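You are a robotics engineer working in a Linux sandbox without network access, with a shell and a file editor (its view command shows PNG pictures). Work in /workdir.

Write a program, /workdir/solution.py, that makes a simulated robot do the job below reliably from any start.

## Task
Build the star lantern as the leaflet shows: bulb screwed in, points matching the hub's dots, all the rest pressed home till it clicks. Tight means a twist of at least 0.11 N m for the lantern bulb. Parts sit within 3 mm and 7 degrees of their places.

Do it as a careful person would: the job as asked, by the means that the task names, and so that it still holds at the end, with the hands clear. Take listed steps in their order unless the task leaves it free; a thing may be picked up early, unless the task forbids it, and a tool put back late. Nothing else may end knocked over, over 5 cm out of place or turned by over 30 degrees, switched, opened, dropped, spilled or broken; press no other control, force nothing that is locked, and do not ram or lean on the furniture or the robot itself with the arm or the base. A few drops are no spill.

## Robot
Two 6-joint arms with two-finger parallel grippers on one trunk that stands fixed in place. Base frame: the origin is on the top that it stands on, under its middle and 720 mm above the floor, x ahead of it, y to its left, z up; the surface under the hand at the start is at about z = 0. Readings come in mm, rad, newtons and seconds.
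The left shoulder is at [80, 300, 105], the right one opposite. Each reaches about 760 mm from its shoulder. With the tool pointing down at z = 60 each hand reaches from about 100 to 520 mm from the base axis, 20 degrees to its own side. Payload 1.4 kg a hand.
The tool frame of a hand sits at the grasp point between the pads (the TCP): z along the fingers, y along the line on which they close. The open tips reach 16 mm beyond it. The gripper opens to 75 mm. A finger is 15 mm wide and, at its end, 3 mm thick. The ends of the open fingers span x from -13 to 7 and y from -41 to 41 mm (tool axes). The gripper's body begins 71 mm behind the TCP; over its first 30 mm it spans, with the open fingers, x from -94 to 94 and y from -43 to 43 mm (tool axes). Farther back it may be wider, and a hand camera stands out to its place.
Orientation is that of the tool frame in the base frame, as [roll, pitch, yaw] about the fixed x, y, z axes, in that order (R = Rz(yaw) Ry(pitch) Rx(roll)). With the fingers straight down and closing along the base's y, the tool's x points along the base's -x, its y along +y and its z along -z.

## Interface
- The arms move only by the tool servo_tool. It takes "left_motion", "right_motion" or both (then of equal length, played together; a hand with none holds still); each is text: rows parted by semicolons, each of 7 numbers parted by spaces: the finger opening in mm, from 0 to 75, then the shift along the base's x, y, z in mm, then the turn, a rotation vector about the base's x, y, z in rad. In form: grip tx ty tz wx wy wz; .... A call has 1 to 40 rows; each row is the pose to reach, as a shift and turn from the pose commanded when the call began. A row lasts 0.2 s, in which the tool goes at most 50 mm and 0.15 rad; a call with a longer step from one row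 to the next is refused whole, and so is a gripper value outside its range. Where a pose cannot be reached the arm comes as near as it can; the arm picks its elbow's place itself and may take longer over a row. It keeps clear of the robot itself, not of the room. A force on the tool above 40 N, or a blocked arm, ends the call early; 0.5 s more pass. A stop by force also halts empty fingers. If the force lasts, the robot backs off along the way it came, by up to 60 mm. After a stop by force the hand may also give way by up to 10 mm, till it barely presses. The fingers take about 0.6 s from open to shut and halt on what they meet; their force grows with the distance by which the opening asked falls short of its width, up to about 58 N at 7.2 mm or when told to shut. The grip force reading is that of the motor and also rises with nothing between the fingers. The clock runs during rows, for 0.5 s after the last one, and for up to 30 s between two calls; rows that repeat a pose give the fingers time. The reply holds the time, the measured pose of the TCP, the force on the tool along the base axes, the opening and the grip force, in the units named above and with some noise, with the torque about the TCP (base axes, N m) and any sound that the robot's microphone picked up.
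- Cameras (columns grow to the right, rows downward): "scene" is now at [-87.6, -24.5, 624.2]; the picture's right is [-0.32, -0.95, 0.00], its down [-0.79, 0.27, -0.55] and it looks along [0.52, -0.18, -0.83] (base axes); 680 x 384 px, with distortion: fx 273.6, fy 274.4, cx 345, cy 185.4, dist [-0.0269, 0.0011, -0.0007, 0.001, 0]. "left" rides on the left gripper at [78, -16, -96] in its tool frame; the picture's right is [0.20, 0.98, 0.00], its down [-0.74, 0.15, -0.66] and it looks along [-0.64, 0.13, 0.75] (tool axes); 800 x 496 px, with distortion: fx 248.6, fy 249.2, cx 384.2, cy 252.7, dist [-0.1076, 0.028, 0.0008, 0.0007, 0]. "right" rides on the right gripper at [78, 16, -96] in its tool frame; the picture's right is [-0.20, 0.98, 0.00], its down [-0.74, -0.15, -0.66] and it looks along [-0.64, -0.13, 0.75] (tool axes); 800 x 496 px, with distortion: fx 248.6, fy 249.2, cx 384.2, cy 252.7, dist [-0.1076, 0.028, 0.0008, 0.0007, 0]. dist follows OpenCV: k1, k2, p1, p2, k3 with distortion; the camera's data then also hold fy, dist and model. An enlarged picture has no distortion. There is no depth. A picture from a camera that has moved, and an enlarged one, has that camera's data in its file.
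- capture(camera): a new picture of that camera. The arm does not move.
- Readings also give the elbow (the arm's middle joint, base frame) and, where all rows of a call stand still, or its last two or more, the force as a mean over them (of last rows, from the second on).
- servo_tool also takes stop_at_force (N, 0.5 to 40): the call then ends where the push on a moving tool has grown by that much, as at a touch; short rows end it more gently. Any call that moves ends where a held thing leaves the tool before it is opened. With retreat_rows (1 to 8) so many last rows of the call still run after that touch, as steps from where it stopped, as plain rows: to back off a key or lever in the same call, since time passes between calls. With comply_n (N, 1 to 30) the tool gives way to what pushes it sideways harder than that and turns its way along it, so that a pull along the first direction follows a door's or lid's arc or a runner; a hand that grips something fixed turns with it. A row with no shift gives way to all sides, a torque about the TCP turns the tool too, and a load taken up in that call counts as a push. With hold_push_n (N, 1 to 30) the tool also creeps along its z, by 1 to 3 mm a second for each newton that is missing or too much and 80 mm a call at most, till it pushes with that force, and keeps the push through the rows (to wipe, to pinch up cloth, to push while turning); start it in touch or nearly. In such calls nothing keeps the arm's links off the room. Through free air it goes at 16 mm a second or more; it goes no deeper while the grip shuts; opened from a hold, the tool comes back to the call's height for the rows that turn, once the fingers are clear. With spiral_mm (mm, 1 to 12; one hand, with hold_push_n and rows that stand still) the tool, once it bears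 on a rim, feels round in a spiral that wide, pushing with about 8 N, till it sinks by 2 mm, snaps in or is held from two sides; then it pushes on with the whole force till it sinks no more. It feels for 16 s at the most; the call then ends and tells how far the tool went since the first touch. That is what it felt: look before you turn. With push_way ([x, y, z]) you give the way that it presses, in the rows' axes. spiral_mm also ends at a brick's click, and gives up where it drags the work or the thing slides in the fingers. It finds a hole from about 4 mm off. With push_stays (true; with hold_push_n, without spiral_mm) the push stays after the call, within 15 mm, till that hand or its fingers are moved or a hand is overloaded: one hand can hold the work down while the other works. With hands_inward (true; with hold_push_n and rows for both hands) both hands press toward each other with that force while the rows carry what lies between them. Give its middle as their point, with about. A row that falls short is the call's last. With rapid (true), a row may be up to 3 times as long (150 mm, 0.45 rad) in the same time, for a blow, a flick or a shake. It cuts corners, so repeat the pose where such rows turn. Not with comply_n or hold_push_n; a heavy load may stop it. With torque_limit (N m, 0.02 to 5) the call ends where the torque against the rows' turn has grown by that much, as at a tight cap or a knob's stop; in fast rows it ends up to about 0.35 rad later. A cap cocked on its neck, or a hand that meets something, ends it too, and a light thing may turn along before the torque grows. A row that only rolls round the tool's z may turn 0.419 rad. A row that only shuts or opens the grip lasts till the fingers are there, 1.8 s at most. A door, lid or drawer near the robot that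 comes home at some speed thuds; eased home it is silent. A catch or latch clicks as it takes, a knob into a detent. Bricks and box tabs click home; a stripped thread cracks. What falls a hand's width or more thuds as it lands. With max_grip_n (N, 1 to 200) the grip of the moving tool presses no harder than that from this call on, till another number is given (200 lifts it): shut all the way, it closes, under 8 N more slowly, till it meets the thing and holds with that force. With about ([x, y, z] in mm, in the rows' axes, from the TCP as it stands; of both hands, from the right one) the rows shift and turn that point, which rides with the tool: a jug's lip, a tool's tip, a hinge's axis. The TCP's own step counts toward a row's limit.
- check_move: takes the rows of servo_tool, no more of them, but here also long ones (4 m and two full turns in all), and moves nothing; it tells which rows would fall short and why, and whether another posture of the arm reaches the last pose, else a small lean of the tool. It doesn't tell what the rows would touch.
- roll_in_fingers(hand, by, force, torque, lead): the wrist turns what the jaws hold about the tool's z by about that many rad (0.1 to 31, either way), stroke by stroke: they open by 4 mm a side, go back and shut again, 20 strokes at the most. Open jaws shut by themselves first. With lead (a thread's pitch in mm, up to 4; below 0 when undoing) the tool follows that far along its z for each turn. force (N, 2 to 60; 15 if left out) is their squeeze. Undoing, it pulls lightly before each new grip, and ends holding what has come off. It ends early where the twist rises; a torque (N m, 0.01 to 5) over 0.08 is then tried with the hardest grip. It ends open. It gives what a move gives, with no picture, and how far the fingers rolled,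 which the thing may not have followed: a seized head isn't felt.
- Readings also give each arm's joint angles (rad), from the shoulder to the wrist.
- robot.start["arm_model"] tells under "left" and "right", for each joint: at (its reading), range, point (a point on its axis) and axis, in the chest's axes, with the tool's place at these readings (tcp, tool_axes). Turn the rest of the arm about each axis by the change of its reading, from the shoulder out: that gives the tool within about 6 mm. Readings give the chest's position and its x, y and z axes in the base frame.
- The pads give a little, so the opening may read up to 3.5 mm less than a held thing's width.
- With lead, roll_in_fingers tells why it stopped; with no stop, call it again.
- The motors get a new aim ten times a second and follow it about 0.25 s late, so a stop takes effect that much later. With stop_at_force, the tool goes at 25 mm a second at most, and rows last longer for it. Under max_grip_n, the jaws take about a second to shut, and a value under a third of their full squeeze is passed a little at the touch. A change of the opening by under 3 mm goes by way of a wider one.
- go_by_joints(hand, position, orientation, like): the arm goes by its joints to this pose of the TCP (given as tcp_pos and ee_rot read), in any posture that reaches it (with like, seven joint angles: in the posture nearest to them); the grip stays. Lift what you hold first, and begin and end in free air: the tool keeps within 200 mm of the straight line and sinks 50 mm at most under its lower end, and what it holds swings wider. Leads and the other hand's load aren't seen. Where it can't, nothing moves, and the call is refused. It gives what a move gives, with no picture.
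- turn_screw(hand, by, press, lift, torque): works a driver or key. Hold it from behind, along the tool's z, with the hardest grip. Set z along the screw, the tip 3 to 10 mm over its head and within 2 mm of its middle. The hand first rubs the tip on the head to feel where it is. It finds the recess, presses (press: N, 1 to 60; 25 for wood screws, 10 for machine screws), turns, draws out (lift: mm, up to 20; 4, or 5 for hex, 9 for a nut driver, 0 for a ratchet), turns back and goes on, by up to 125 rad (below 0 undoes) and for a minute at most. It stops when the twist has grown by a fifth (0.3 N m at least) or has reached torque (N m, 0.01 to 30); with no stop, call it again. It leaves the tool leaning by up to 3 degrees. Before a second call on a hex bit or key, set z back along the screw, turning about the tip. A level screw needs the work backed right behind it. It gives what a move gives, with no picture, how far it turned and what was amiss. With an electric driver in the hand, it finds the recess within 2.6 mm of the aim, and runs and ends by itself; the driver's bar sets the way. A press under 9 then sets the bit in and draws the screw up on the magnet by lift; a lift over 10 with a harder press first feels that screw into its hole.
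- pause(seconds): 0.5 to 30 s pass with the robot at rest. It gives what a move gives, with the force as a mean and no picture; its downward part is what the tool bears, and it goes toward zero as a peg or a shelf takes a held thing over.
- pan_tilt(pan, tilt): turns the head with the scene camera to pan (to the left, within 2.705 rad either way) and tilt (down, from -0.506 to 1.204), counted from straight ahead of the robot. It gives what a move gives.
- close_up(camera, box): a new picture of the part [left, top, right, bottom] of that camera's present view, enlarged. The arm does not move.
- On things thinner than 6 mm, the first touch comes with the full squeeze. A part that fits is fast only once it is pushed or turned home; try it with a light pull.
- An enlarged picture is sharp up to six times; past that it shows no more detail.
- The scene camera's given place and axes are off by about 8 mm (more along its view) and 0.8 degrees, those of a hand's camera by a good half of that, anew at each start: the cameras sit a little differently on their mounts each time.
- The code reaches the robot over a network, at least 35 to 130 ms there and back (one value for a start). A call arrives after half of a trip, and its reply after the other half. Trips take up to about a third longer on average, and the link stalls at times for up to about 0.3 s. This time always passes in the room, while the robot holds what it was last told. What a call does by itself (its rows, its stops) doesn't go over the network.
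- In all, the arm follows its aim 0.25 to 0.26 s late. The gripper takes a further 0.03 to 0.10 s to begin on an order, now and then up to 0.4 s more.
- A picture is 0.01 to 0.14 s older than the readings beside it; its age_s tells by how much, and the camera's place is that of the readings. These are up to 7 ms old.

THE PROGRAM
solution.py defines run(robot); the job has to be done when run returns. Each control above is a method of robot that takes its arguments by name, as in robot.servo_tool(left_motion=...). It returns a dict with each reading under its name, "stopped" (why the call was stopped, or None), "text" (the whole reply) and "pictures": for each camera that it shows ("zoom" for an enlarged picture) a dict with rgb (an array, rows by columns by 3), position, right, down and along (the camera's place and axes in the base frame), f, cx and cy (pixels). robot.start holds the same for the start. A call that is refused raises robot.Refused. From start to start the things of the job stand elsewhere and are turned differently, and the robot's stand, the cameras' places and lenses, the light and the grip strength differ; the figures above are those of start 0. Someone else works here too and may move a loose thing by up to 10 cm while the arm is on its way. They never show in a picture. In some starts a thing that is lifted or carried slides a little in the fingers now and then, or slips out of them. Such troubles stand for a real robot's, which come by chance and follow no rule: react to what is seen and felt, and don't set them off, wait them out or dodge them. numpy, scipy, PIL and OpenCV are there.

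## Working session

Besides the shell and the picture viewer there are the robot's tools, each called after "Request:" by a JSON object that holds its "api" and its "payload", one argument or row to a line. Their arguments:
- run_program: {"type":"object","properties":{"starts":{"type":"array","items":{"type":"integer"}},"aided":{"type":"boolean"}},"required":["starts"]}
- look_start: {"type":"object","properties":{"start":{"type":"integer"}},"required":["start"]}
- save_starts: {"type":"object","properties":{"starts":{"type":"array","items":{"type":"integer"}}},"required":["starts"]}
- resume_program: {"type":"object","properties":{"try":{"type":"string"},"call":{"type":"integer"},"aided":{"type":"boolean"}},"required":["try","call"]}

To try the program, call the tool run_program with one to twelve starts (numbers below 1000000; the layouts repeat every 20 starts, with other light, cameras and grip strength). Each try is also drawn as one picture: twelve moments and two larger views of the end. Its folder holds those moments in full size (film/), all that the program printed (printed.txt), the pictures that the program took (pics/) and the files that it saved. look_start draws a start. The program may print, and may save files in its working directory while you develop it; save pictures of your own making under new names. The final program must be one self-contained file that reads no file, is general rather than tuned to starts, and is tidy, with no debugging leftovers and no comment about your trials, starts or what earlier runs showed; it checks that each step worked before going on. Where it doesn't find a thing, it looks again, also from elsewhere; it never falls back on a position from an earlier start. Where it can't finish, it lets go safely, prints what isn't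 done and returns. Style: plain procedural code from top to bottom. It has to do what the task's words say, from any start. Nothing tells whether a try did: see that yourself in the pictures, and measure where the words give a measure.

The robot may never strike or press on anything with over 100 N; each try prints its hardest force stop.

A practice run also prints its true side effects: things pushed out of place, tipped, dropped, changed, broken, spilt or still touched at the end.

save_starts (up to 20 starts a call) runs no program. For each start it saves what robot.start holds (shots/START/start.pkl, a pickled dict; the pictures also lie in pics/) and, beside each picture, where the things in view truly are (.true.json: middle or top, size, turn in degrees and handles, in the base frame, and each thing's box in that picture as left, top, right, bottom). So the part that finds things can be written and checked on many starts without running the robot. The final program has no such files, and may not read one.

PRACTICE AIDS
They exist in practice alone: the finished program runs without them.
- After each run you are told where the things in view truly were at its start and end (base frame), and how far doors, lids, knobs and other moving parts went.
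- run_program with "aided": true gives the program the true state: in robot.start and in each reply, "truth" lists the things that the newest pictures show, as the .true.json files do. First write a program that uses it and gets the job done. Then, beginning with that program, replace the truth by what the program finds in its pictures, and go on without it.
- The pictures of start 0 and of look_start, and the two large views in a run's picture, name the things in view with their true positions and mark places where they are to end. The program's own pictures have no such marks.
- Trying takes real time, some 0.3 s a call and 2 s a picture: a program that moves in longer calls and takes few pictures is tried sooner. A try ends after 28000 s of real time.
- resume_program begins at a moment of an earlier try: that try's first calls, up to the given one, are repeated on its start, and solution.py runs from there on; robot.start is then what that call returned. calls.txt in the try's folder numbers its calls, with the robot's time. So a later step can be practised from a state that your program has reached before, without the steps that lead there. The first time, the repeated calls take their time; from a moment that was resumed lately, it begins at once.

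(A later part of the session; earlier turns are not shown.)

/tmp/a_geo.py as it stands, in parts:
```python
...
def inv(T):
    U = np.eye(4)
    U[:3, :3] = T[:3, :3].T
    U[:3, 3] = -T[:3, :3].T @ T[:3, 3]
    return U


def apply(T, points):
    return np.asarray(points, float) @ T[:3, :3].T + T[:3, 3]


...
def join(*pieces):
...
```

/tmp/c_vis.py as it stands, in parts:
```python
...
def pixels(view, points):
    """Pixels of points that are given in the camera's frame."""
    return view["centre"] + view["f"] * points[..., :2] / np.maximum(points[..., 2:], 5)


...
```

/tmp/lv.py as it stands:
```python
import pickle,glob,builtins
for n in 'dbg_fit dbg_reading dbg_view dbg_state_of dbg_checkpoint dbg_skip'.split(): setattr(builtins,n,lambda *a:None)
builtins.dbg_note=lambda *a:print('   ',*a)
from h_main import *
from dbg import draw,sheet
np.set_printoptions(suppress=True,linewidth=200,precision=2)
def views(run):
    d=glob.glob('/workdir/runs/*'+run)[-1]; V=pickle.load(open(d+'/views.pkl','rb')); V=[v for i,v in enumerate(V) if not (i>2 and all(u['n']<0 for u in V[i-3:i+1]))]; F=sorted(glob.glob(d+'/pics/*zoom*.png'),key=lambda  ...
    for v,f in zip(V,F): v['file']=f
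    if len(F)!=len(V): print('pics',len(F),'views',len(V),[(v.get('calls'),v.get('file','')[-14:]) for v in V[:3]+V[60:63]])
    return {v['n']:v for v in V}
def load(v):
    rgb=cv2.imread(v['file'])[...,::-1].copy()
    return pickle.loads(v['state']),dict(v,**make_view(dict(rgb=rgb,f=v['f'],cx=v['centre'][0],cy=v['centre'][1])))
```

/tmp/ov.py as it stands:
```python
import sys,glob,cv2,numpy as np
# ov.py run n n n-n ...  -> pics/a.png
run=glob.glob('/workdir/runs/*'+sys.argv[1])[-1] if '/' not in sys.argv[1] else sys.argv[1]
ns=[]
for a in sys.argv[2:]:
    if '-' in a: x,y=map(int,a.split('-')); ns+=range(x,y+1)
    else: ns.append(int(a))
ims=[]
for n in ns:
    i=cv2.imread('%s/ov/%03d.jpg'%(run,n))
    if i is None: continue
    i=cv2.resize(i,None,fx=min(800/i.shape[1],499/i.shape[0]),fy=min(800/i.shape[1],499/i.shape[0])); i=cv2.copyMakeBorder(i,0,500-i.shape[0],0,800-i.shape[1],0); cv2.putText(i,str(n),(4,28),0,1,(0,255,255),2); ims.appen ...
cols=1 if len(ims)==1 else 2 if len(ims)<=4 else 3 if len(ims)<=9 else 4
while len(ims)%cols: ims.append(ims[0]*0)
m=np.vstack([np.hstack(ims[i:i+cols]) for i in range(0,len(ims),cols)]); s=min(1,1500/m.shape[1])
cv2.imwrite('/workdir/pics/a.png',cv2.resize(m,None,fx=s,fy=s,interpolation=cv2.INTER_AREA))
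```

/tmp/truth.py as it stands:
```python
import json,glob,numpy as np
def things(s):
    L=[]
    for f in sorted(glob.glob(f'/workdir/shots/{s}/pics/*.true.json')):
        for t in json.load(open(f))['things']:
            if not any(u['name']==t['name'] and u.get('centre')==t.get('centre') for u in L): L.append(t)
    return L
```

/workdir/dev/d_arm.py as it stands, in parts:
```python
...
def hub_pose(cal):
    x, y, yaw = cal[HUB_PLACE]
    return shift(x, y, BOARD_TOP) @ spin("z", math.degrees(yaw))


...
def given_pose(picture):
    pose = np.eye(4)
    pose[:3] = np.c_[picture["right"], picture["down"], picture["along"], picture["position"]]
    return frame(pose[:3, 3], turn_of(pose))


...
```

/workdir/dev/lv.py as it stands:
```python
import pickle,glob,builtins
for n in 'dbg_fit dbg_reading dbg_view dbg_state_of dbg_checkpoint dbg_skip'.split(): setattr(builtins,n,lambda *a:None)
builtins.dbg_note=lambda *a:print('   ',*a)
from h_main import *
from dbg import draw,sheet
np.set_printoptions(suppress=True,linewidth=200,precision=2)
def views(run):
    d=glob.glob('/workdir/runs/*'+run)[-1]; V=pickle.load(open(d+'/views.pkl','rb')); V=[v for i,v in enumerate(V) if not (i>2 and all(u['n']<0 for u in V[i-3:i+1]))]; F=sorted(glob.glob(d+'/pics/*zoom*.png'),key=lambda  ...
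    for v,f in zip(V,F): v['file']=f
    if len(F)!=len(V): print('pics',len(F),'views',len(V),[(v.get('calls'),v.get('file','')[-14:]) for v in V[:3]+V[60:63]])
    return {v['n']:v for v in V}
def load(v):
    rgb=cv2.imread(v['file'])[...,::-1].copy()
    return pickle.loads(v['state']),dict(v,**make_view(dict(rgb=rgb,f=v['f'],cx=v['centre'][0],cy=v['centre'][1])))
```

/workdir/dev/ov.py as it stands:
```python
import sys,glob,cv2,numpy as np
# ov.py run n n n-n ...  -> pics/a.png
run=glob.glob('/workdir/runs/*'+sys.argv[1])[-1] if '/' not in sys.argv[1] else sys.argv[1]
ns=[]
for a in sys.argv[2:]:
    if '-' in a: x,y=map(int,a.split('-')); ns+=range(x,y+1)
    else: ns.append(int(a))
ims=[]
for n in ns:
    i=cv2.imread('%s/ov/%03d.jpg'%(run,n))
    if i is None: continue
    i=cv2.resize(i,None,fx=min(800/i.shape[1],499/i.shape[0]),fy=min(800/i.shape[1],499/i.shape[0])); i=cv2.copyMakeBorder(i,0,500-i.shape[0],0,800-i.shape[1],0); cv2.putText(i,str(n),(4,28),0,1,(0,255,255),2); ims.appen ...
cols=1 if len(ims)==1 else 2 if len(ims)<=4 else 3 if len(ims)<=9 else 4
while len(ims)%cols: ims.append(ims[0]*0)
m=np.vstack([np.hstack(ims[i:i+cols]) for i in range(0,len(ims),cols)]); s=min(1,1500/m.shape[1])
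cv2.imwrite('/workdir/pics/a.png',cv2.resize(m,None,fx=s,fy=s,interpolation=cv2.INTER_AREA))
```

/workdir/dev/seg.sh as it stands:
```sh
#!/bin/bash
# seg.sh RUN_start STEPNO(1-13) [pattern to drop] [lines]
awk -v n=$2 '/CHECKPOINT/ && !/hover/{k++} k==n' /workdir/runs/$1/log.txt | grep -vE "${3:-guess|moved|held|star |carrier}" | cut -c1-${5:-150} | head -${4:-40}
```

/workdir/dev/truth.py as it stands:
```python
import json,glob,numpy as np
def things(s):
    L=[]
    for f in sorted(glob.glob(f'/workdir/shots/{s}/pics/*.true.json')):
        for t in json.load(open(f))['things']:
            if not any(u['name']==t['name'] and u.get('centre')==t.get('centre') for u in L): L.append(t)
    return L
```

```bash
cd /workdir/dev; cat > t_light.py <<'EOF'
from lv import *
import os,json
from truth import things
def project(pic,P):
    T=given_pose(pic); L=apply(inv(T),P); f=L[:,:2]/L[:,2:]; r2=(f**2).sum(1,keepdims=True)
    u=f*(1+pic['dist'][0]*r2+pic['dist'][1]*r2**2)*pic['f']+[pic['cx'],pic['cy']]
    ok=(L[:,2]>10)&(r2[:,0]<2.5)&(u>=0).all(1)&(u<np.array(pic['rgb'].shape[1::-1])-1).all(1)
    return u[ok]
def hubxy(s):
    L=things(s%20); b=np.array([t for t in L if t['name']=='hanging loop'][0]['centre'])+[107,330,0]; return b[:2]
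if __name__=='__main__':
  R=[]
  for s in sorted(map(int,os.listdir('/workdir/shots'))):
    st=pickle.load(open(f'/workdir/shots/{s}/start.pkl','rb')); h=hubxy(s); row=[]
    P=np.array([[h[0]+x,h[1]+y,9] for x in range(-140,141,10) for y in range(-360,361,10)],float)
    for c in ('scene','left','right'):
        pic=st['pictures'][c]; u=project(pic,P).round().astype(int)
        row.append(np.median(pic['rgb'][u[:,1],u[:,0]],0) if len(u)>50 else np.zeros(3))
    pic=st['pictures']['scene']; u=project(pic,np.array([[h[0]+x,h[1]+y,14] for x in range(-40,41,4) for y in range(-40,41,4)],float)).round().astype(int)
    R.append((row[0].max(),s,row,np.percentile(pic['rgb'][u[:,1],u[:,0]],70,axis=0)))
  R.sort(key=lambda r:r[0])
  for r in R[:8]+R[8:-12:8]+R[-12:]: print(r[1],*[x.astype(int) for x in r[2]],'hub',r[3].astype(int))
  S=[r[1] for r in R[:6]+R[-6:]]
  cv2.imwrite('/workdir/pics/a.png',np.vstack([np.hstack([cv2.resize(cv2.imread(f'/workdir/shots/{s}/pics/000_scene.png'),(510,288)) for s in S[i:i+3]]) for i in range(0,12,3)]))
EOF
python3 t_light.py
```

```text
11 [49 47 45] [61 55 51] [64 60 57] hub [141 134 119]
6 [52 49 45] [66 61 59] [64 56 51] hub [141 128 111]
253 [52 47 44] [83 75 69] [73 67 64] hub [156 138 120]
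0 [55 49 45] [61 59 52] [70 63 57] hub [154 137 119]
240 [55 52 50] [66 68 65] [74 71 70] hub [160 149 134]
219 [56 53 51] [56 58 58] [62 59 54] hub [158 144 128]
227 [57 56 55] [69 65 60] [55 52 49] hub [162 157 142]
246 [57 56 55] [73 68 65] [68 67 65] hub [149 143 126]
204 [58 54 51] [49 39 35] [62 56 52] hub [174 157 138]
215 [59 59 59] [68 63 61] [79 72 66] hub [167 162 146]
252 [60 58 57] [68 64 61] [70 63 60] hub [154 144 131]
237 [62 58 59] [63 58 57] [70 62 59] hub [162 149 136]
231 [63 59 56] [62 62 61] [69 62 57] hub [177 162 143]
254 [64 60 59] [73 69 64] [58 54 50] hub [151 140 125]
19 [67 61 57] [62 60 58] [61 57 52] hub [189 169 145]
205 [68 63 61] [77 72 67] [48 44 43] hub [189 172 154]
234 [68 62 58] [75 67 63] [63 61 58] hub [173 154 133]
248 [68 62 58] [66 59 54] [89 77 65] hub [186 166 144]
208 [69 53 44] [69 66 62] [57 52 46] hub [192 147 114]
209 [69 63 59] [69 66 64] [80 69 59] hub [183 162 140]
210 [69 64 62] [63 57 54] [68 65 63] hub [185 171 152]
257 [69 67 65] [83 78 79] [72 69 66] hub [191 179 161]
8 [71 66 63] [77 71 67] [62 55 49] hub [197 179 157]
217 [75 69 67] [67 65 66] [61 56 51] hub [207 185 163]
14 [79 72 67] [68 66 63] [82 77 73] hub [198 177 154]
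17 [80 73 69] [85 79 76] [65 60 57] hub [218 195 170]
247 [90 81 75] [85 69 59] [59 53 50] hub [242 216 186]
100 [118 110 101] [64 66 61] [68 62 58] hub [255 254 241]
```

View /workdir/pics/a.png

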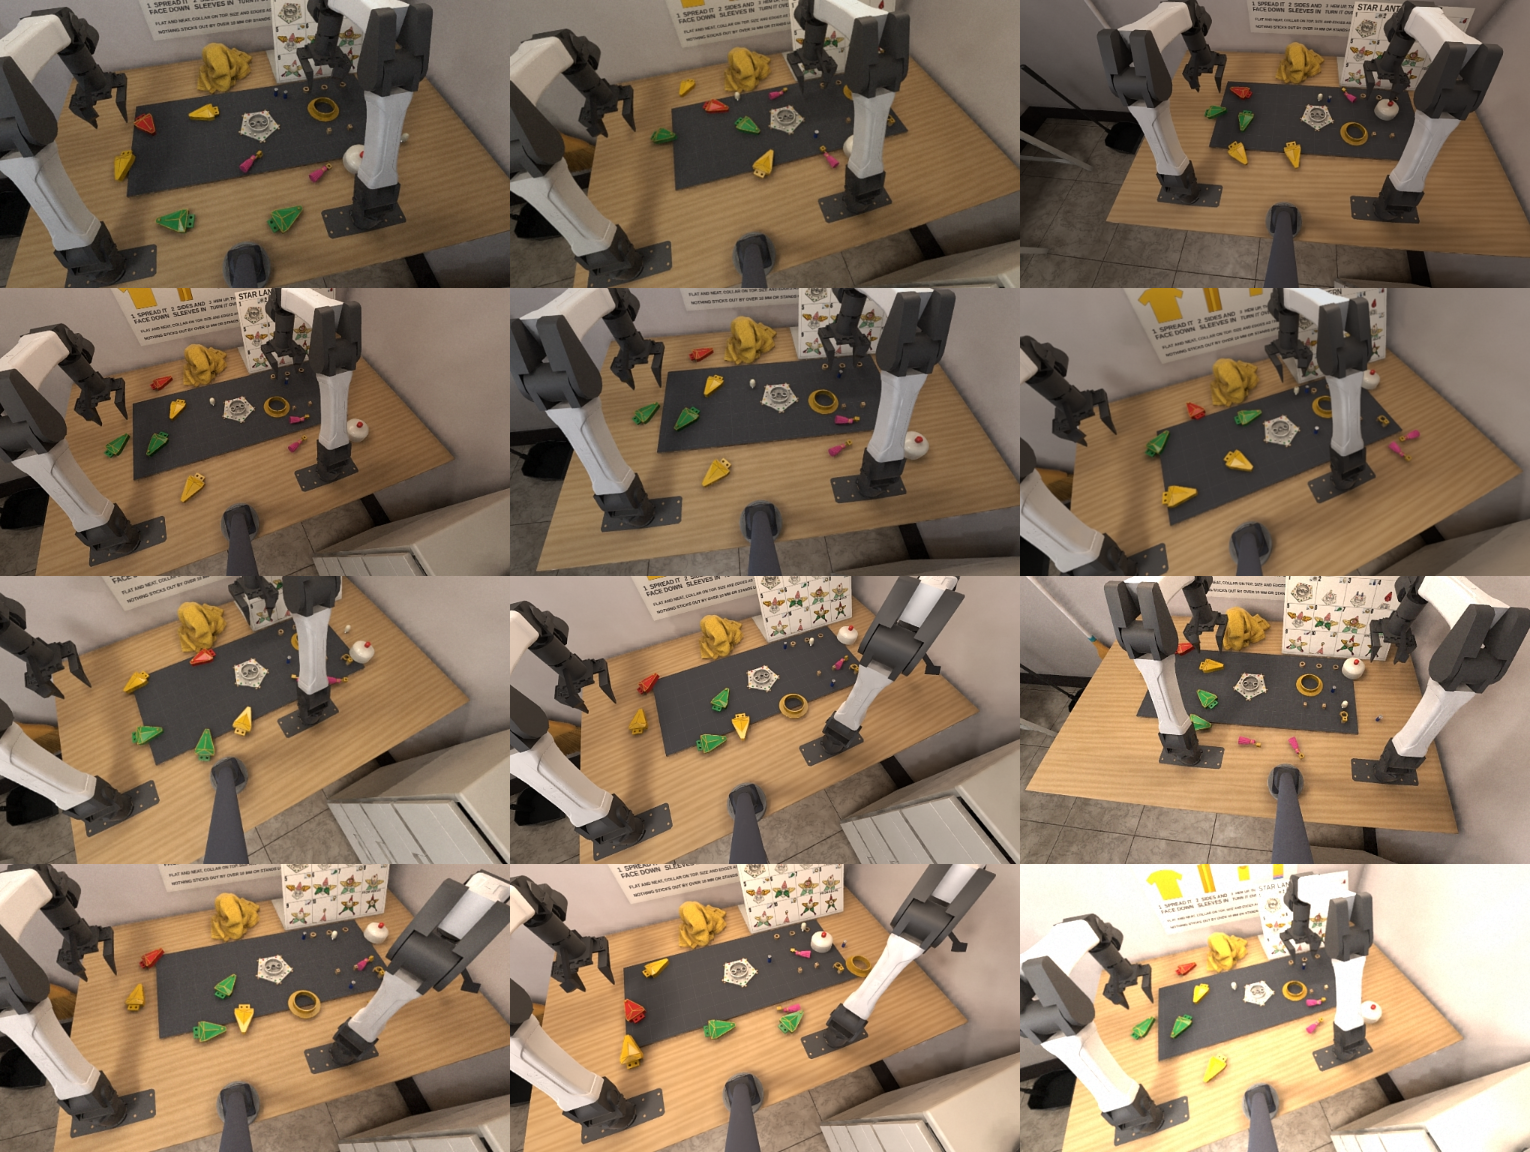

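```bash
cd /workdir/dev; ./r <<'EOF'
from t_light import *
R=[]
for s in sorted(map(int,os.listdir('/workdir/shots'))):
    st=pickle.load(open(f'/workdir/shots/{s}/start.pkl','rb')); h=hubxy(s)
    P=np.array([[h[0]+x,h[1]+y,9] for x in range(-140,141,10) for y in range(-360,361,10)],float)
    for c in ('scene','left','right'):
        pic=st['pictures'][c]; u=project(pic,P).round().astype(int); m=np.median(pic['rgb'][u[:,1],u[:,0]],0)
        g=pic['rgb'].astype(np.float32).mean(2); hp=g-cv2.GaussianBlur(g,(0,0),1); hp2=cv2.GaussianBlur(g,(0,0),2)-cv2.GaussianBlur(g,(0,0),4)
        R.append((s,c,m.max(),m[2]/m[0],m[1]/(m[0]*m[2])**.5,np.median(abs(hp[u[:,1],u[:,0]]))/m.mean()*100,np.percentile(abs(hp),99.5)/np.percentile(abs(hp2),99.5),len(u)))
for k,name in ((2,'level'),(3,'blue/red'),(4,'green'),(5,'noise'),(6,'sharp'),(7,'n')):
    R.sort(key=lambda r:r[k]); print(name,'median %.2f'%R[len(R)//2][k],' '.join('%d%s:%.2f'%(r[0],r[1][0],r[k]) for r in R[:6]),'...',' '.join('%d%s:%.2f'%(r[0],r[1][0],r[k]) for r in R[-6:]))
# board in the working views
for run in ('026_start102','026_start103','026_start105','026_start106','026_start108','026_start110','026_start111'):
    V=views(run); out=[]
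    done=set()
    for n,v in V.items():
        if n>0 and v['camera']!='scene':
            job,v=load(v); H=hub_pose(job['cal'])
            P=apply(H,[[x,y,0] for x in range(-140,141,10) for y in range(-360,361,10) if math.hypot(x,y)>70])
            L=apply(inv(v['pose']),P); u=pixels(v,L); u=u[(L[:,2]>20)&(u>0).all(1)&(u<v['size']-1).all(1)].astype(int)
            out.append((v['camera'][0],np.median(v['rgb'][u[:,1],u[:,0]],0).astype(int).tolist()))
            if len(out)>=12: break
    print(run,out[1],out[3],out[5],out[7],out[9],out[11])
EOF
```

```text
level median 65.00 205r:48.00 11s:49.00 204l:49.00 6s:52.00 9l:52.00 253s:52.00 ... 257l:83.00 17l:85.00 247l:85.00 248r:89.00 247s:90.00 100s:118.00
blue/red median 0.88 208s:0.64 247l:0.69 204l:0.71 248r:0.73 209r:0.74 228r:0.74 ... 217l:0.99 215s:1.00 207r:1.00 230s:1.02 241s:1.03 219l:1.04
green median 0.99 204l:0.94 236r:0.95 237s:0.96 208s:0.96 257l:0.96 237r:0.96 ... 16l:1.03 219r:1.03 200l:1.03 240l:1.04 0l:1.05 100l:1.06
noise median 1.24 16l:0.50 17l:0.51 3l:0.55 258l:0.57 15l:0.58 225l:0.60 ... 7s:2.54 256s:2.59 232s:2.61 233s:2.63 227r:2.70 9s:2.73
sharp median 1.06 221r:0.53 219l:0.55 2r:0.56 100r:0.57 254l:0.57 211r:0.58 ... 255s:1.59 249r:1.62 13s:1.63 228s:1.64 207s:1.67 257s:1.81
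n median 1040.00 248l:109.00 208l:109.00 228l:109.00 239l:109.00 8l:109.00 19l:112.00 ... 0s:2117.00 255s:2117.00 13s:2117.00 228s:2117.00 207s:2117.00 257s:2117.00
026_start102 ('l', [54, 51, 51]) ('l', [55, 52, 52]) ('l', [61, 58, 57]) ('r', [59, 60, 63]) ('r', [59, 61, 64]) ('r', [76, 81, 86])
026_start103 ('l', [70, 64, 60]) ('l', [75, 68, 64]) ('l', [76, 69, 65]) ('r', [91, 73, 63]) ('r', [89, 72, 63]) ('r', [82, 65, 54])
026_start105 ('l', [76, 69, 64]) ('l', [83, 76, 71]) ('l', [79, 72, 67]) ('r', [60, 60, 59]) ('r', [58, 57, 57]) ('r', [55, 55, 54])
026_start106 ('l', [82, 76, 71]) ('l', [83, 77, 72]) ('l', [81, 75, 72]) ('r', [85, 78, 74]) ('r', [85, 78, 74]) ('r', [78, 68, 66])
026_start108 ('l', [69, 63, 58]) ('l', [75, 69, 65]) ('l', [79, 73, 68]) ('r', [80, 76, 72]) ('r', [66, 62, 60]) ('r', [75, 71, 68])
026_start110 ('l', [58, 52, 48]) ('l', [56, 50, 47]) ('l', [64, 58, 53]) ('r', [66, 60, 56]) ('r', [63, 58, 53]) ('r', [64, 58, 54])
026_start111 ('l', [75, 73, 71]) ('l', [74, 72, 72]) ('l', [73, 72, 71]) ('r', [73, 67, 62]) ('r', [76, 71, 65]) ('r', [68, 62, 54])
```

```bash
cd /workdir/dev; grep -n "guess tassel\|STOCK\|no way\|fingers\|hub " /workdir/runs/026_start108/log.txt | cut -c1-140 | head -50; python3 ov.py 026_start108 40-67
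```

```text
1:[3 1s p2]    guess hub score 0.75 quality 0.67 sure 0.71 [ 298.7 -212.6   19.1] [ 0.01 -0.01  1.  ]
2:[3 1s p2]    guess hub score 0.72 quality 0.52 sure 0.61 [ 309.3 -216.    19.2] [-0.01  0.    1.  ]
3:[3 1s p2]    guess hub score 0.73 quality 0.52 sure 0.62 [ 309.3 -209.1   19.2] [-0.    0.01  1.  ]
5:[8 4s p6]    guess tassel score 0.82 quality 0.74 sure 0.78 [ 129.5 -461.1   18.8] [ 0.09 -0.17  0.98]
6:[8 4s p6]    guess tassel score 0.78 quality 0.48 sure 0.61 [ 127.1 -458.6   22.6] [-0.04  1.   -0.04]
7:[8 4s p6]    guess tassel score 0.79 quality 0.48 sure 0.62 [ 130.  -461.    20.3] [ 0.04 -0.63  0.78]
8:[8 4s p6]    guess tassel score 0.66 quality 0.50 sure 0.58 [ 129.  -460.9   18.2] [ 0.1  -0.87  0.48]
9:[8 4s p6]    guess tassel score 0.70 quality 0.50 sure 0.59 [ 129.7 -461.2   17.5] [ 0.09  0.19 -0.98]
10:[8 4s p6]    guess tassel score 0.75 quality 0.54 sure 0.64 [ 130.1 -461.2   17.9] [ 0.1   0.63 -0.77]
28:[23 19s p16] fingers left 0.88 [ 5.9 -0.9  3.9] [ 0.11  0.31 -0.06]
29:[24 19s p17] hub left 0.70 [-14.   10.2   1.3] [ 0.3  0.2 -0.6]
30:[26 22s p18] fingers left 0.81 [ 6.  -0.8  3.9] [ 0.17  0.29 -0.04]
31:[27 22s p19] hub left 0.73 [1.9 0.6 0.5] [-0.3 -0.   0.3]
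33:[30 28s p20] hub left 0.65 [-0.7 -0.5  0.7] [ 0.2 -0.  -0.3]
35:[33 32s p21] hub left 0.68 [-0.1  1.6 -0.4] [0.2 0.5 0.1]
36:[36 39s p22] fingers right 0.86 [-0.8 -2.2  1.5] [-0.08 -0.38  0.13]
37:[37 39s p23] hub right 0.59 [-8.7 -1.1 -0. ] [ 0.4  0.5 -2.1]
38:[39 42s p24] fingers right 0.87 [-0.8 -2.1  1.5] [-0.05 -0.36  0.13]
39:[40 42s p25] hub right 0.59 [ 0.4 -0.6 -1. ] [-0.2 -0.  -0. ]
40:[42 46s p26] hub right 0.72 [ 0.   0.2 -0.3] [ 0.3 -0.  -0.2]
41:[42 46s p26] no way right None True
42:[44 49s p27] hub right 0.62 [1.1 0.5 0.5] [ 0.3 -0.2 -0. ]
55:[76 78s p46] no way right None True
56:[79 84s p47] no way left None True
57:[79 84s p47] no way left None True
58:[82 89s p48] no way right None True
61:[91 99s p53] no way right None True
65:[98 108s p57] no way left None True
66:[101 114s p58] no way right None True
67:[109 123s p62] no way right None True
70:[116 133s p66]    guess tassel score 0.69 quality 0.49 sure 0.58 [ 124.6 -438.4   10.7] [ 0.11 -0.17  0.98]
71:[116 133s p66]    guess tassel score 0.66 quality 0.37 sure 0.49 [ 131.4 -424.    14.1] [ 0.12 -0.06 -0.99]
72:[116 133s p66]    guess tassel score 0.65 quality 0.45 sure 0.54 [ 128.9 -408.3   17.6] [ 0.12 -0.13  0.98]
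73:[116 133s p66]    guess tassel score 0.64 quality 0.30 sure 0.44 [ 124.3 -408.1   17.6] [0.1  0.89 0.44]
74:[116 133s p66]    guess tassel score 0.52 quality 0.23 sure 0.35 [ 129.5 -422.1   20.6] [0.02 0.92 0.39]
75:[116 133s p66]    guess tassel score 0.70 quality 0.42 sure 0.54 [ 131.3 -417.6   16.4] [ 0.13 -0.8   0.58]
76:[116 133s p66] no way left None True
77:[119 139s p67] no way right None True
78:[119 139s p67] STOCK dome [ 175. -609.   35.] [0.03 0.15 0.99]
79:[119 139s p67] STOCK tassel [ 119. -454.   19.] [ 0.09 -0.17  0.98]
80:[119 139s p67] STOCK loop [ 173. -538.   30.] [ 0.01 -0.02  1.  ]
81:[119 139s p67] STOCK battery [ 262. -351.   24.] [ 0.01 -0.    1.  ]
82:[119 139s p67] STOCK battery [ 230. -472.   24.] [ 0.01 -0.01  1.  ]
83:[119 139s p67] STOCK bulb [ 291. -632.   17.] [-0.01  0.    1.  ]
84:[119 139s p67] STOCK green point [230. 175.  21.] [0.02 0.   1.  ]
85:[119 139s p67] STOCK green point [119.  31.  20.] [0.18 0.08 0.98]
86:[119 139s p67] STOCK red point [419. -76.  22.] [0.01 0.01 1.  ]
87:[119 139s p67] STOCK yellow point [426. 161.  22.] [-0.    0.03  1.  ]
88:[119 139s p67] STOCK ring [ 321. -450.   19.] [-0.01 -0.01  1.  ]
89:[119 139s p67] STOCK yellow point [ 133. -109.   17.] [-0.02  0.    1.  ]
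```

View /workdir/pics/a.png

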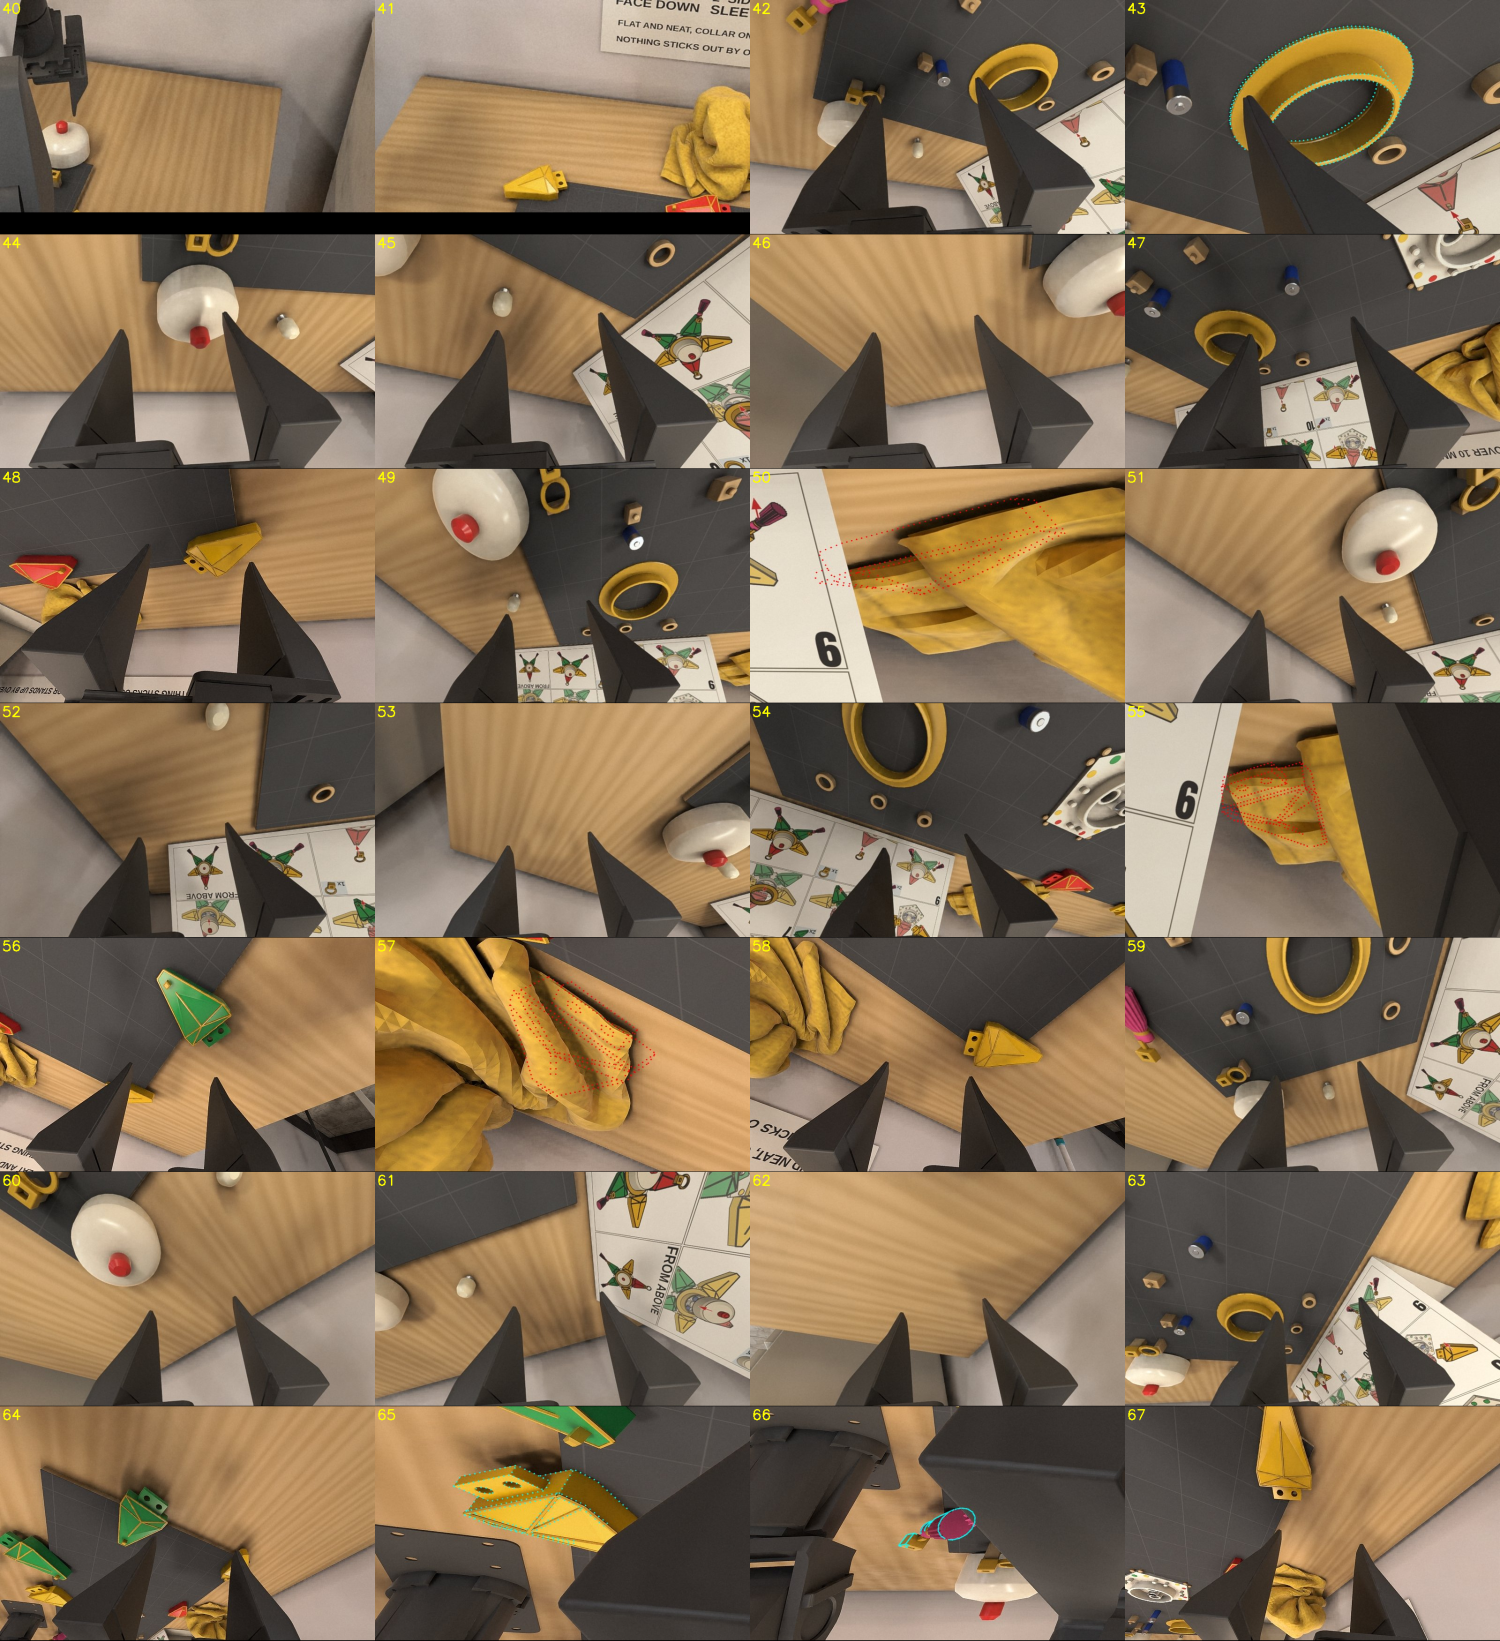

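```bash
cd /workdir/dev; python3 ov.py 026_start108 4 5 9 10 28-39
```

```text
(no output)
```

View /workdir/pics/a.png

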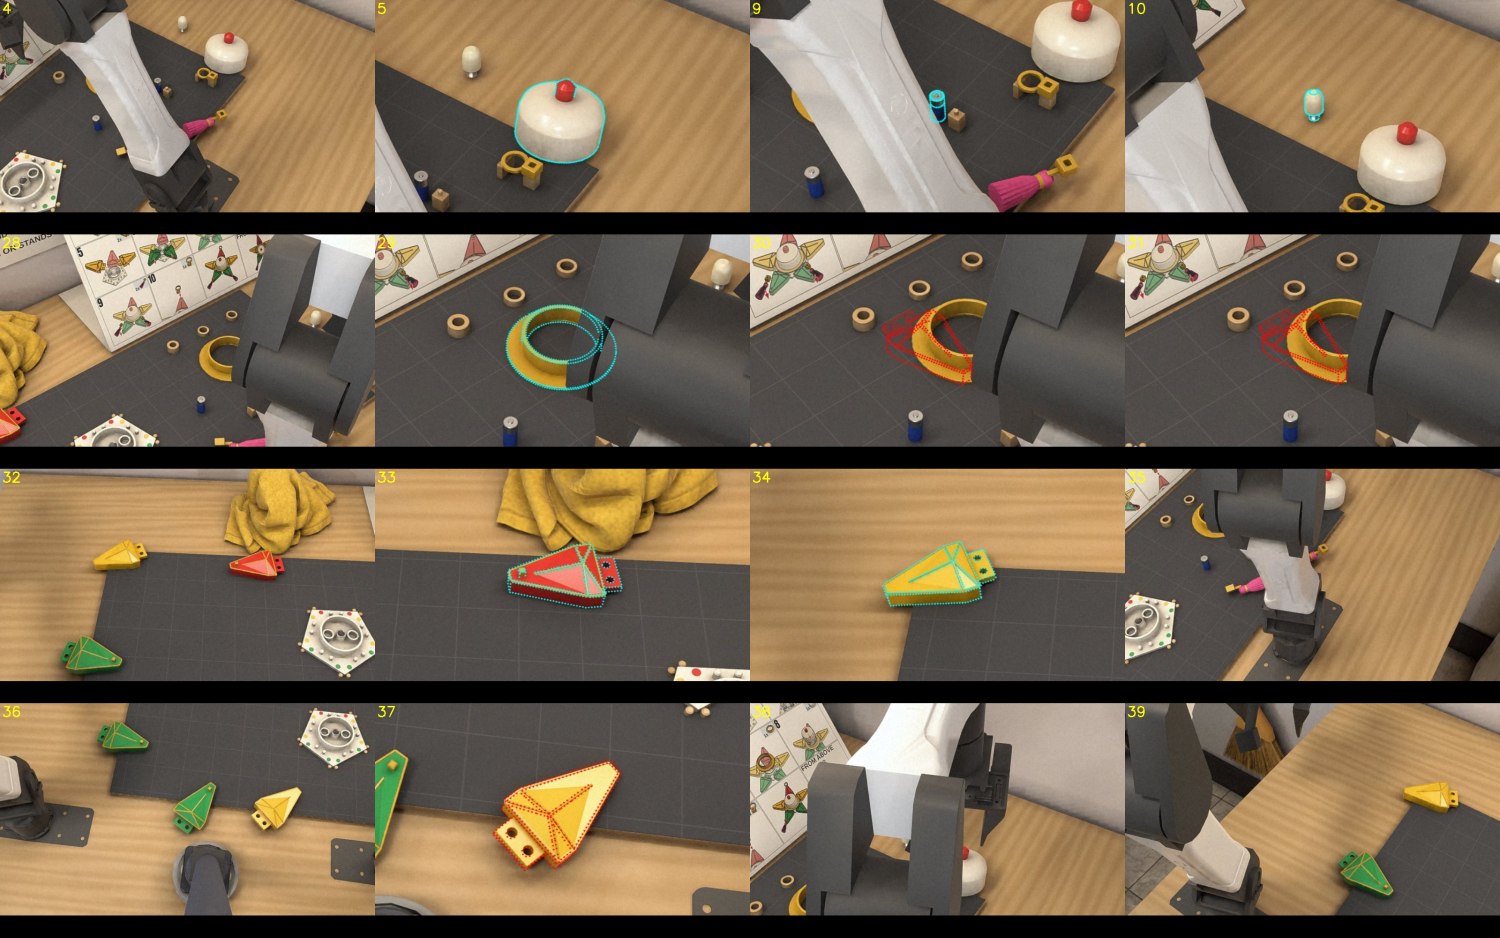

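```bash
cd /workdir/dev; ./seg.sh 026_start103 12 'guess|moved|star |carrier|held|SWAY' 75 140
```

```text
[474 662s p162] CHECKPOINT tassel real 1571
[474 662s p162] PLAN tassel right (22.4, -75, 0, 0) 0 18.6 False [ 353. -356.   18.] [0.1 0.9 0.5]
[476 670s p163] seen from above tassel [-3.7 -7.   2.7] [-6.   0.2  0.3] 0.37821318942965015 0
[479 672s p164] approach 22 quality 0.37 off [ 0.6  0.1 -0.3]
[481 674s p165] approach 0 quality 0.34 off [-2.4  0.  -1.7]
[483 675s p166] approach 0 quality 0.30 off [ 2.8  0.  -0.2]
[484 677s p166] gripped tassel 21.3 26.4
[495 689s p169] PLAN tassel right (13.7, 90, 0, 18) 0 12.1 True [ 280. -264.   25.] [0. 0. 1.]
[497 699s p170] seen from above tassel [-2.5 -3.1  0.3] [ 4.  -3.3  1.8] 3.7395226266078687 0
[501 703s p171] PLAN tassel right (22.4, -60, 0, 0) 0 16.6 False [243.  72.  18.] [0.1 0.9 0.5]
[503 712s p172] seen from above tassel [ 1.1  1.5 -0.3] [-1.2 -0.1 -1.3] 0.24447913812156108 0
[505 714s p173] approach 21 quality 0.47 off [-0.4  0.9 -0.5]
[507 715s p174] approach 0 quality 0.50 off [-0.5 -0.1  0.7]
[508 717s p174] gripped tassel 20.6 26.2
[518 730s p177] PLAN tassel right (13.7, 0, 180, 0) -8 9.8 True [ 280. -264.   25.] [0. 0. 1.]
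[521 742s p178] seen from above tassel [-3.  -1.   2.3] [8.2 0.7 5.4] 5.86230043901217 1.5
[525 747s p179] PLAN tassel right (13.7, 0, 180, -24) -8 10.3 True [ 280. -264.   25.] [0. 0. 1.]
[536 765s p185] PLAN tassel right (13.7, 0, 180, -24) -8 12.1 True [ 280. -264.   25.] [0. 0. 1.]
[550 791s p193] PLAN tassel right (13.7, 0, 180, -24) -8 12.0 True [ 280. -264.   25.] [0. 0. 1.]
[562 817s p199] PLAN tassel right (13.7, 0, 180, -24) -8 12.1 True [ 280. -264.   25.] [0. 0. 1.]
[574 843s p205] PLAN tassel right (13.7, 0, 180, -24) -8 12.0 True [ 280. -264.   25.] [0. 0. 1.]
[586 870s p211] PLAN tassel right (13.7, 0, 180, -24) -8 12.1 True [ 280. -264.   25.] [0. 0. 1.]
[599 896s p218] PLAN tassel right (13.7, 0, 180, -24) -8 12.1 True [ 280. -264.   25.] [0. 0. 1.]
[611 922s p224] PLAN tassel right (13.7, 0, 180, -24) -8 12.1 True [ 280. -264.   25.] [0. 0. 1.]
[623 948s p230] PLAN tassel right (13.7, 0, 180, -24) -8 12.1 True [ 280. -264.   25.] [0. 0. 1.]
[635 973s p236] PLAN tassel right (13.7, 0, 180, -24) -8 12.1 True [ 280. -264.   25.] [0. 0. 1.]
[647 999s p242] PLAN tassel right (13.7, 0, 180, -24) -8 12.0 True [ 280. -264.   25.] [0. 0. 1.]
[660 1024s p249] PLAN tassel right (13.7, 0, 180, -24) -8 12.0 True [ 280. -264.   25.] [0. 0. 1.]
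[674 1051s p257] PLAN tassel right (13.7, 0, 180, -24) -8 12.1 True [ 280. -264.   25.] [0. 0. 1.]
[686 1077s p263] PLAN tassel right (13.7, 0, 180, -24) -8 12.1 True [ 280. -264.   25.] [0. 0. 1.]
[698 1103s p269] PLAN tassel right (13.7, 0, 180, -24) -8 12.0 True [ 280. -264.   25.] [0. 0. 1.]
[711 1129s p276] PLAN tassel right (13.7, 0, 180, -24) -8 12.1 True [ 280. -264.   25.] [0. 0. 1.]
[716 1143s p279] STEP tassel False 481s
```

```bash
cd /workdir/dev; grep -E "^\[(52[1-9]|53[0-9]|54[0-9]|550) " /workdir/runs/026_start103/log.txt | cut -c1-150 | head -50; python3 ov.py 026_start103 164 166 170 171 177-185 186 187 188
```

```text
[521 742s p178]    guess tassel score 0.57 quality 0.50 sure 0.53 [267.7  64.1  19.4] [0.   0.92 0.39]
[521 742s p178]    guess tassel score 0.46 quality 0.23 sure 0.32 [266.3  64.9  14.9] [-0.   -0.37  0.93]
[521 742s p178]    guess tassel score 0.57 quality 0.34 sure 0.44 [267.4  66.2  17.2] [-0.07  0.75  0.66]
[521 742s p178]    guess tassel score 0.57 quality 0.49 sure 0.53 [267.7  64.2  19.3] [0.   0.92 0.39]
[521 742s p178]    guess tassel score 0.57 quality 0.49 sure 0.53 [267.7  64.4  19.2] [0.01 0.92 0.39]
[521 742s p178]    guess tassel score 0.51 quality 0.28 sure 0.38 [266.4  57.6  23.1] [-0.06 -0.89 -0.45]
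[521 742s p178]    guess tassel score 0.49 quality 0.24 sure 0.34 [265.5  63.8  20.8] [-0.12 -0.93 -0.34]
[521 742s p178]    guess tassel score 0.49 quality 0.25 sure 0.35 [265.   60.8  24.3] [-0.05 -0.1  -0.99]
[521 742s p178]    guess tassel score 0.45 quality 0.27 sure 0.35 [267.3  58.3  23. ] [-0.05 -0.01 -1.  ]
[521 742s p178] seen from above tassel [-3.  -1.   2.3] [8.2 0.7 5.4] 5.86230043901217 1.5
[522 744s p178] moved, off by [ 0.6  0.  -0.2] [-0.3  0.2  0.2]
[525 747s p179] PLAN tassel right (13.7, 0, 180, -24) -8 10.3 True [ 280. -264.   25.] [0. 0. 1.]
[527 753s p180]    guess tassel score 0.42 quality 0.35 sure 0.38 [268.9  61.9  19.5] [0.08 0.91 0.41]
[527 753s p180]    guess tassel score 0.40 quality 0.19 sure 0.28 [268.6  60.4  18.7] [0.13 0.64 0.76]
[527 753s p180]    guess tassel score 0.42 quality 0.19 sure 0.28 [267.7  65.6  17.1] [0.09 0.78 0.62]
[527 753s p180]    guess tassel score 0.44 quality 0.31 sure 0.37 [267.6  65.7  17.4] [0.04 0.91 0.41]
[527 753s p180]    guess tassel score 0.43 quality 0.34 sure 0.38 [268.8  62.1  19.4] [0.08 0.91 0.41]
[527 753s p180]    guess tassel score 0.35 quality 0.15 sure 0.23 [269.1  60.   20.2] [-0.   -0.99  0.11]
[527 753s p180]    guess tassel score 0.34 quality 0.20 sure 0.26 [269.6  61.   20.1] [ 0.03 -0.95 -0.32]
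[527 753s p180]    guess tassel score 0.30 quality 0.22 sure 0.26 [271.5  56.   22.5] [ 0.12 -0.04 -0.99]
[535 765s p184]    guess tassel score 0.46 quality 0.17 sure 0.28 [305.1  39.2  22.3] [-0.01 -0.18  0.98]
[535 765s p184]    guess tassel score 0.45 quality 0.17 sure 0.27 [302.1  31.2  18.3] [ 0.12 -0.07  0.99]
[535 765s p184]    guess tassel score 0.47 quality 0.18 sure 0.29 [306.4  40.5  19.2] [ 0.08  1.   -0.04]
[535 765s p184]    guess tassel score 0.47 quality 0.17 sure 0.28 [301.2  31.4  19. ] [0.13 0.95 0.29]
[535 765s p184]    guess tassel score 0.47 quality 0.20 sure 0.30 [304.4  38.7  22.2] [ 0.03 -0.89 -0.45]
[535 765s p184]    guess tassel score 0.44 quality 0.18 sure 0.28 [300.   30.2  20.5] [ 0.03 -0.88  0.48]
[535 765s p184]    guess tassel score 0.48 quality 0.19 sure 0.30 [303.7  38.9  23.9] [ 0.03  0.09 -1.  ]
[535 765s p184]    guess tassel score 0.47 quality 0.18 sure 0.29 [296.5  30.6  27.1] [ 0.1  -0.25 -0.96]
[536 765s p185]    guess tassel score 0.81 quality 0.50 sure 0.64 [269.   53.6  18.2] [0.11 0.53 0.84]
[536 765s p185]    guess tassel score 0.86 quality 0.81 sure 0.83 [268.4  53.6  19.4] [0.06 0.9  0.44]
[536 765s p185]    guess tassel score 0.86 quality 0.80 sure 0.83 [268.4  53.6  19.4] [0.06 0.9  0.44]
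[536 765s p185]    guess tassel score 0.58 quality 0.27 sure 0.40 [266.4  49.4  19.8] [ 0.05 -0.95  0.31]
[536 765s p185]    guess tassel score 0.62 quality 0.50 sure 0.56 [269.7  55.   18.1] [ 0.1  -0.94  0.32]
[536 765s p185]    guess tassel score 0.77 quality 0.62 sure 0.69 [264.1  53.4  26. ] [ 0.06  0.42 -0.9 ]
[536 765s p185] PLAN tassel right (13.7, 0, 180, -24) -8 12.1 True [ 280. -264.   25.] [0. 0. 1.]
[539 778s p186]    guess tassel score 0.43 quality 0.34 sure 0.38 [268.8  62.4  19.6] [0.07 0.91 0.42]
[539 778s p186]    guess tassel score 0.44 quality 0.32 sure 0.38 [267.5  67.2  17.1] [0.03 0.91 0.42]
[539 778s p186]    guess tassel score 0.40 quality 0.21 sure 0.29 [268.5  61.1  18.8] [0.12 0.68 0.73]
[539 778s p186]    guess tassel score 0.42 quality 0.34 sure 0.38 [268.8  62.8  19.4] [0.06 0.91 0.41]
[539 778s p186]    guess tassel score 0.42 quality 0.34 sure 0.38 [268.8  62.9  19.4] [0.06 0.91 0.41]
[539 778s p186]    guess tassel score 0.36 quality 0.17 sure 0.25 [269.6  58.5  18.7] [ 0.07 -0.86  0.5 ]
[539 778s p186]    guess tassel score 0.35 quality 0.20 sure 0.26 [264.8  60.3  19.5] [ 0.03 -0.97 -0.22]
[539 778s p186]    guess tassel score 0.33 quality 0.15 sure 0.22 [259.   60.   22.9] [ 0.03 -0.55 -0.83]
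[541 778s p188]    guess tassel score 0.36 quality 0.17 sure 0.25 [268.3  60.7  18.7] [0.13 0.57 0.81]
[541 778s p188]    guess tassel score 0.40 quality 0.29 sure 0.34 [268.   66.6  17.6] [0.02 0.9  0.43]
[541 778s p188]    guess tassel score 0.38 quality 0.32 sure 0.35 [268.8  63.1  19.4] [0.06 0.91 0.42]
[541 778s p188]    guess tassel score 0.39 quality 0.31 sure 0.35 [267.7  64.8  18.4] [0.07 0.91 0.42]
[541 778s p188]    guess tassel score 0.33 quality 0.15 sure 0.22 [270.1  59.2  18.6] [ 0.06 -0.85  0.52]
[541 778s p188]    guess tassel score 0.34 quality 0.16 sure 0.24 [261.8  61.4  19.2] [ 0.   -0.98 -0.2 ]
[541 778s p188]    guess tassel score 0.33 quality 0.11 sure 0.19 [259.1  64.1  23.7] [ 0.01 -0.08 -1.  ]
```

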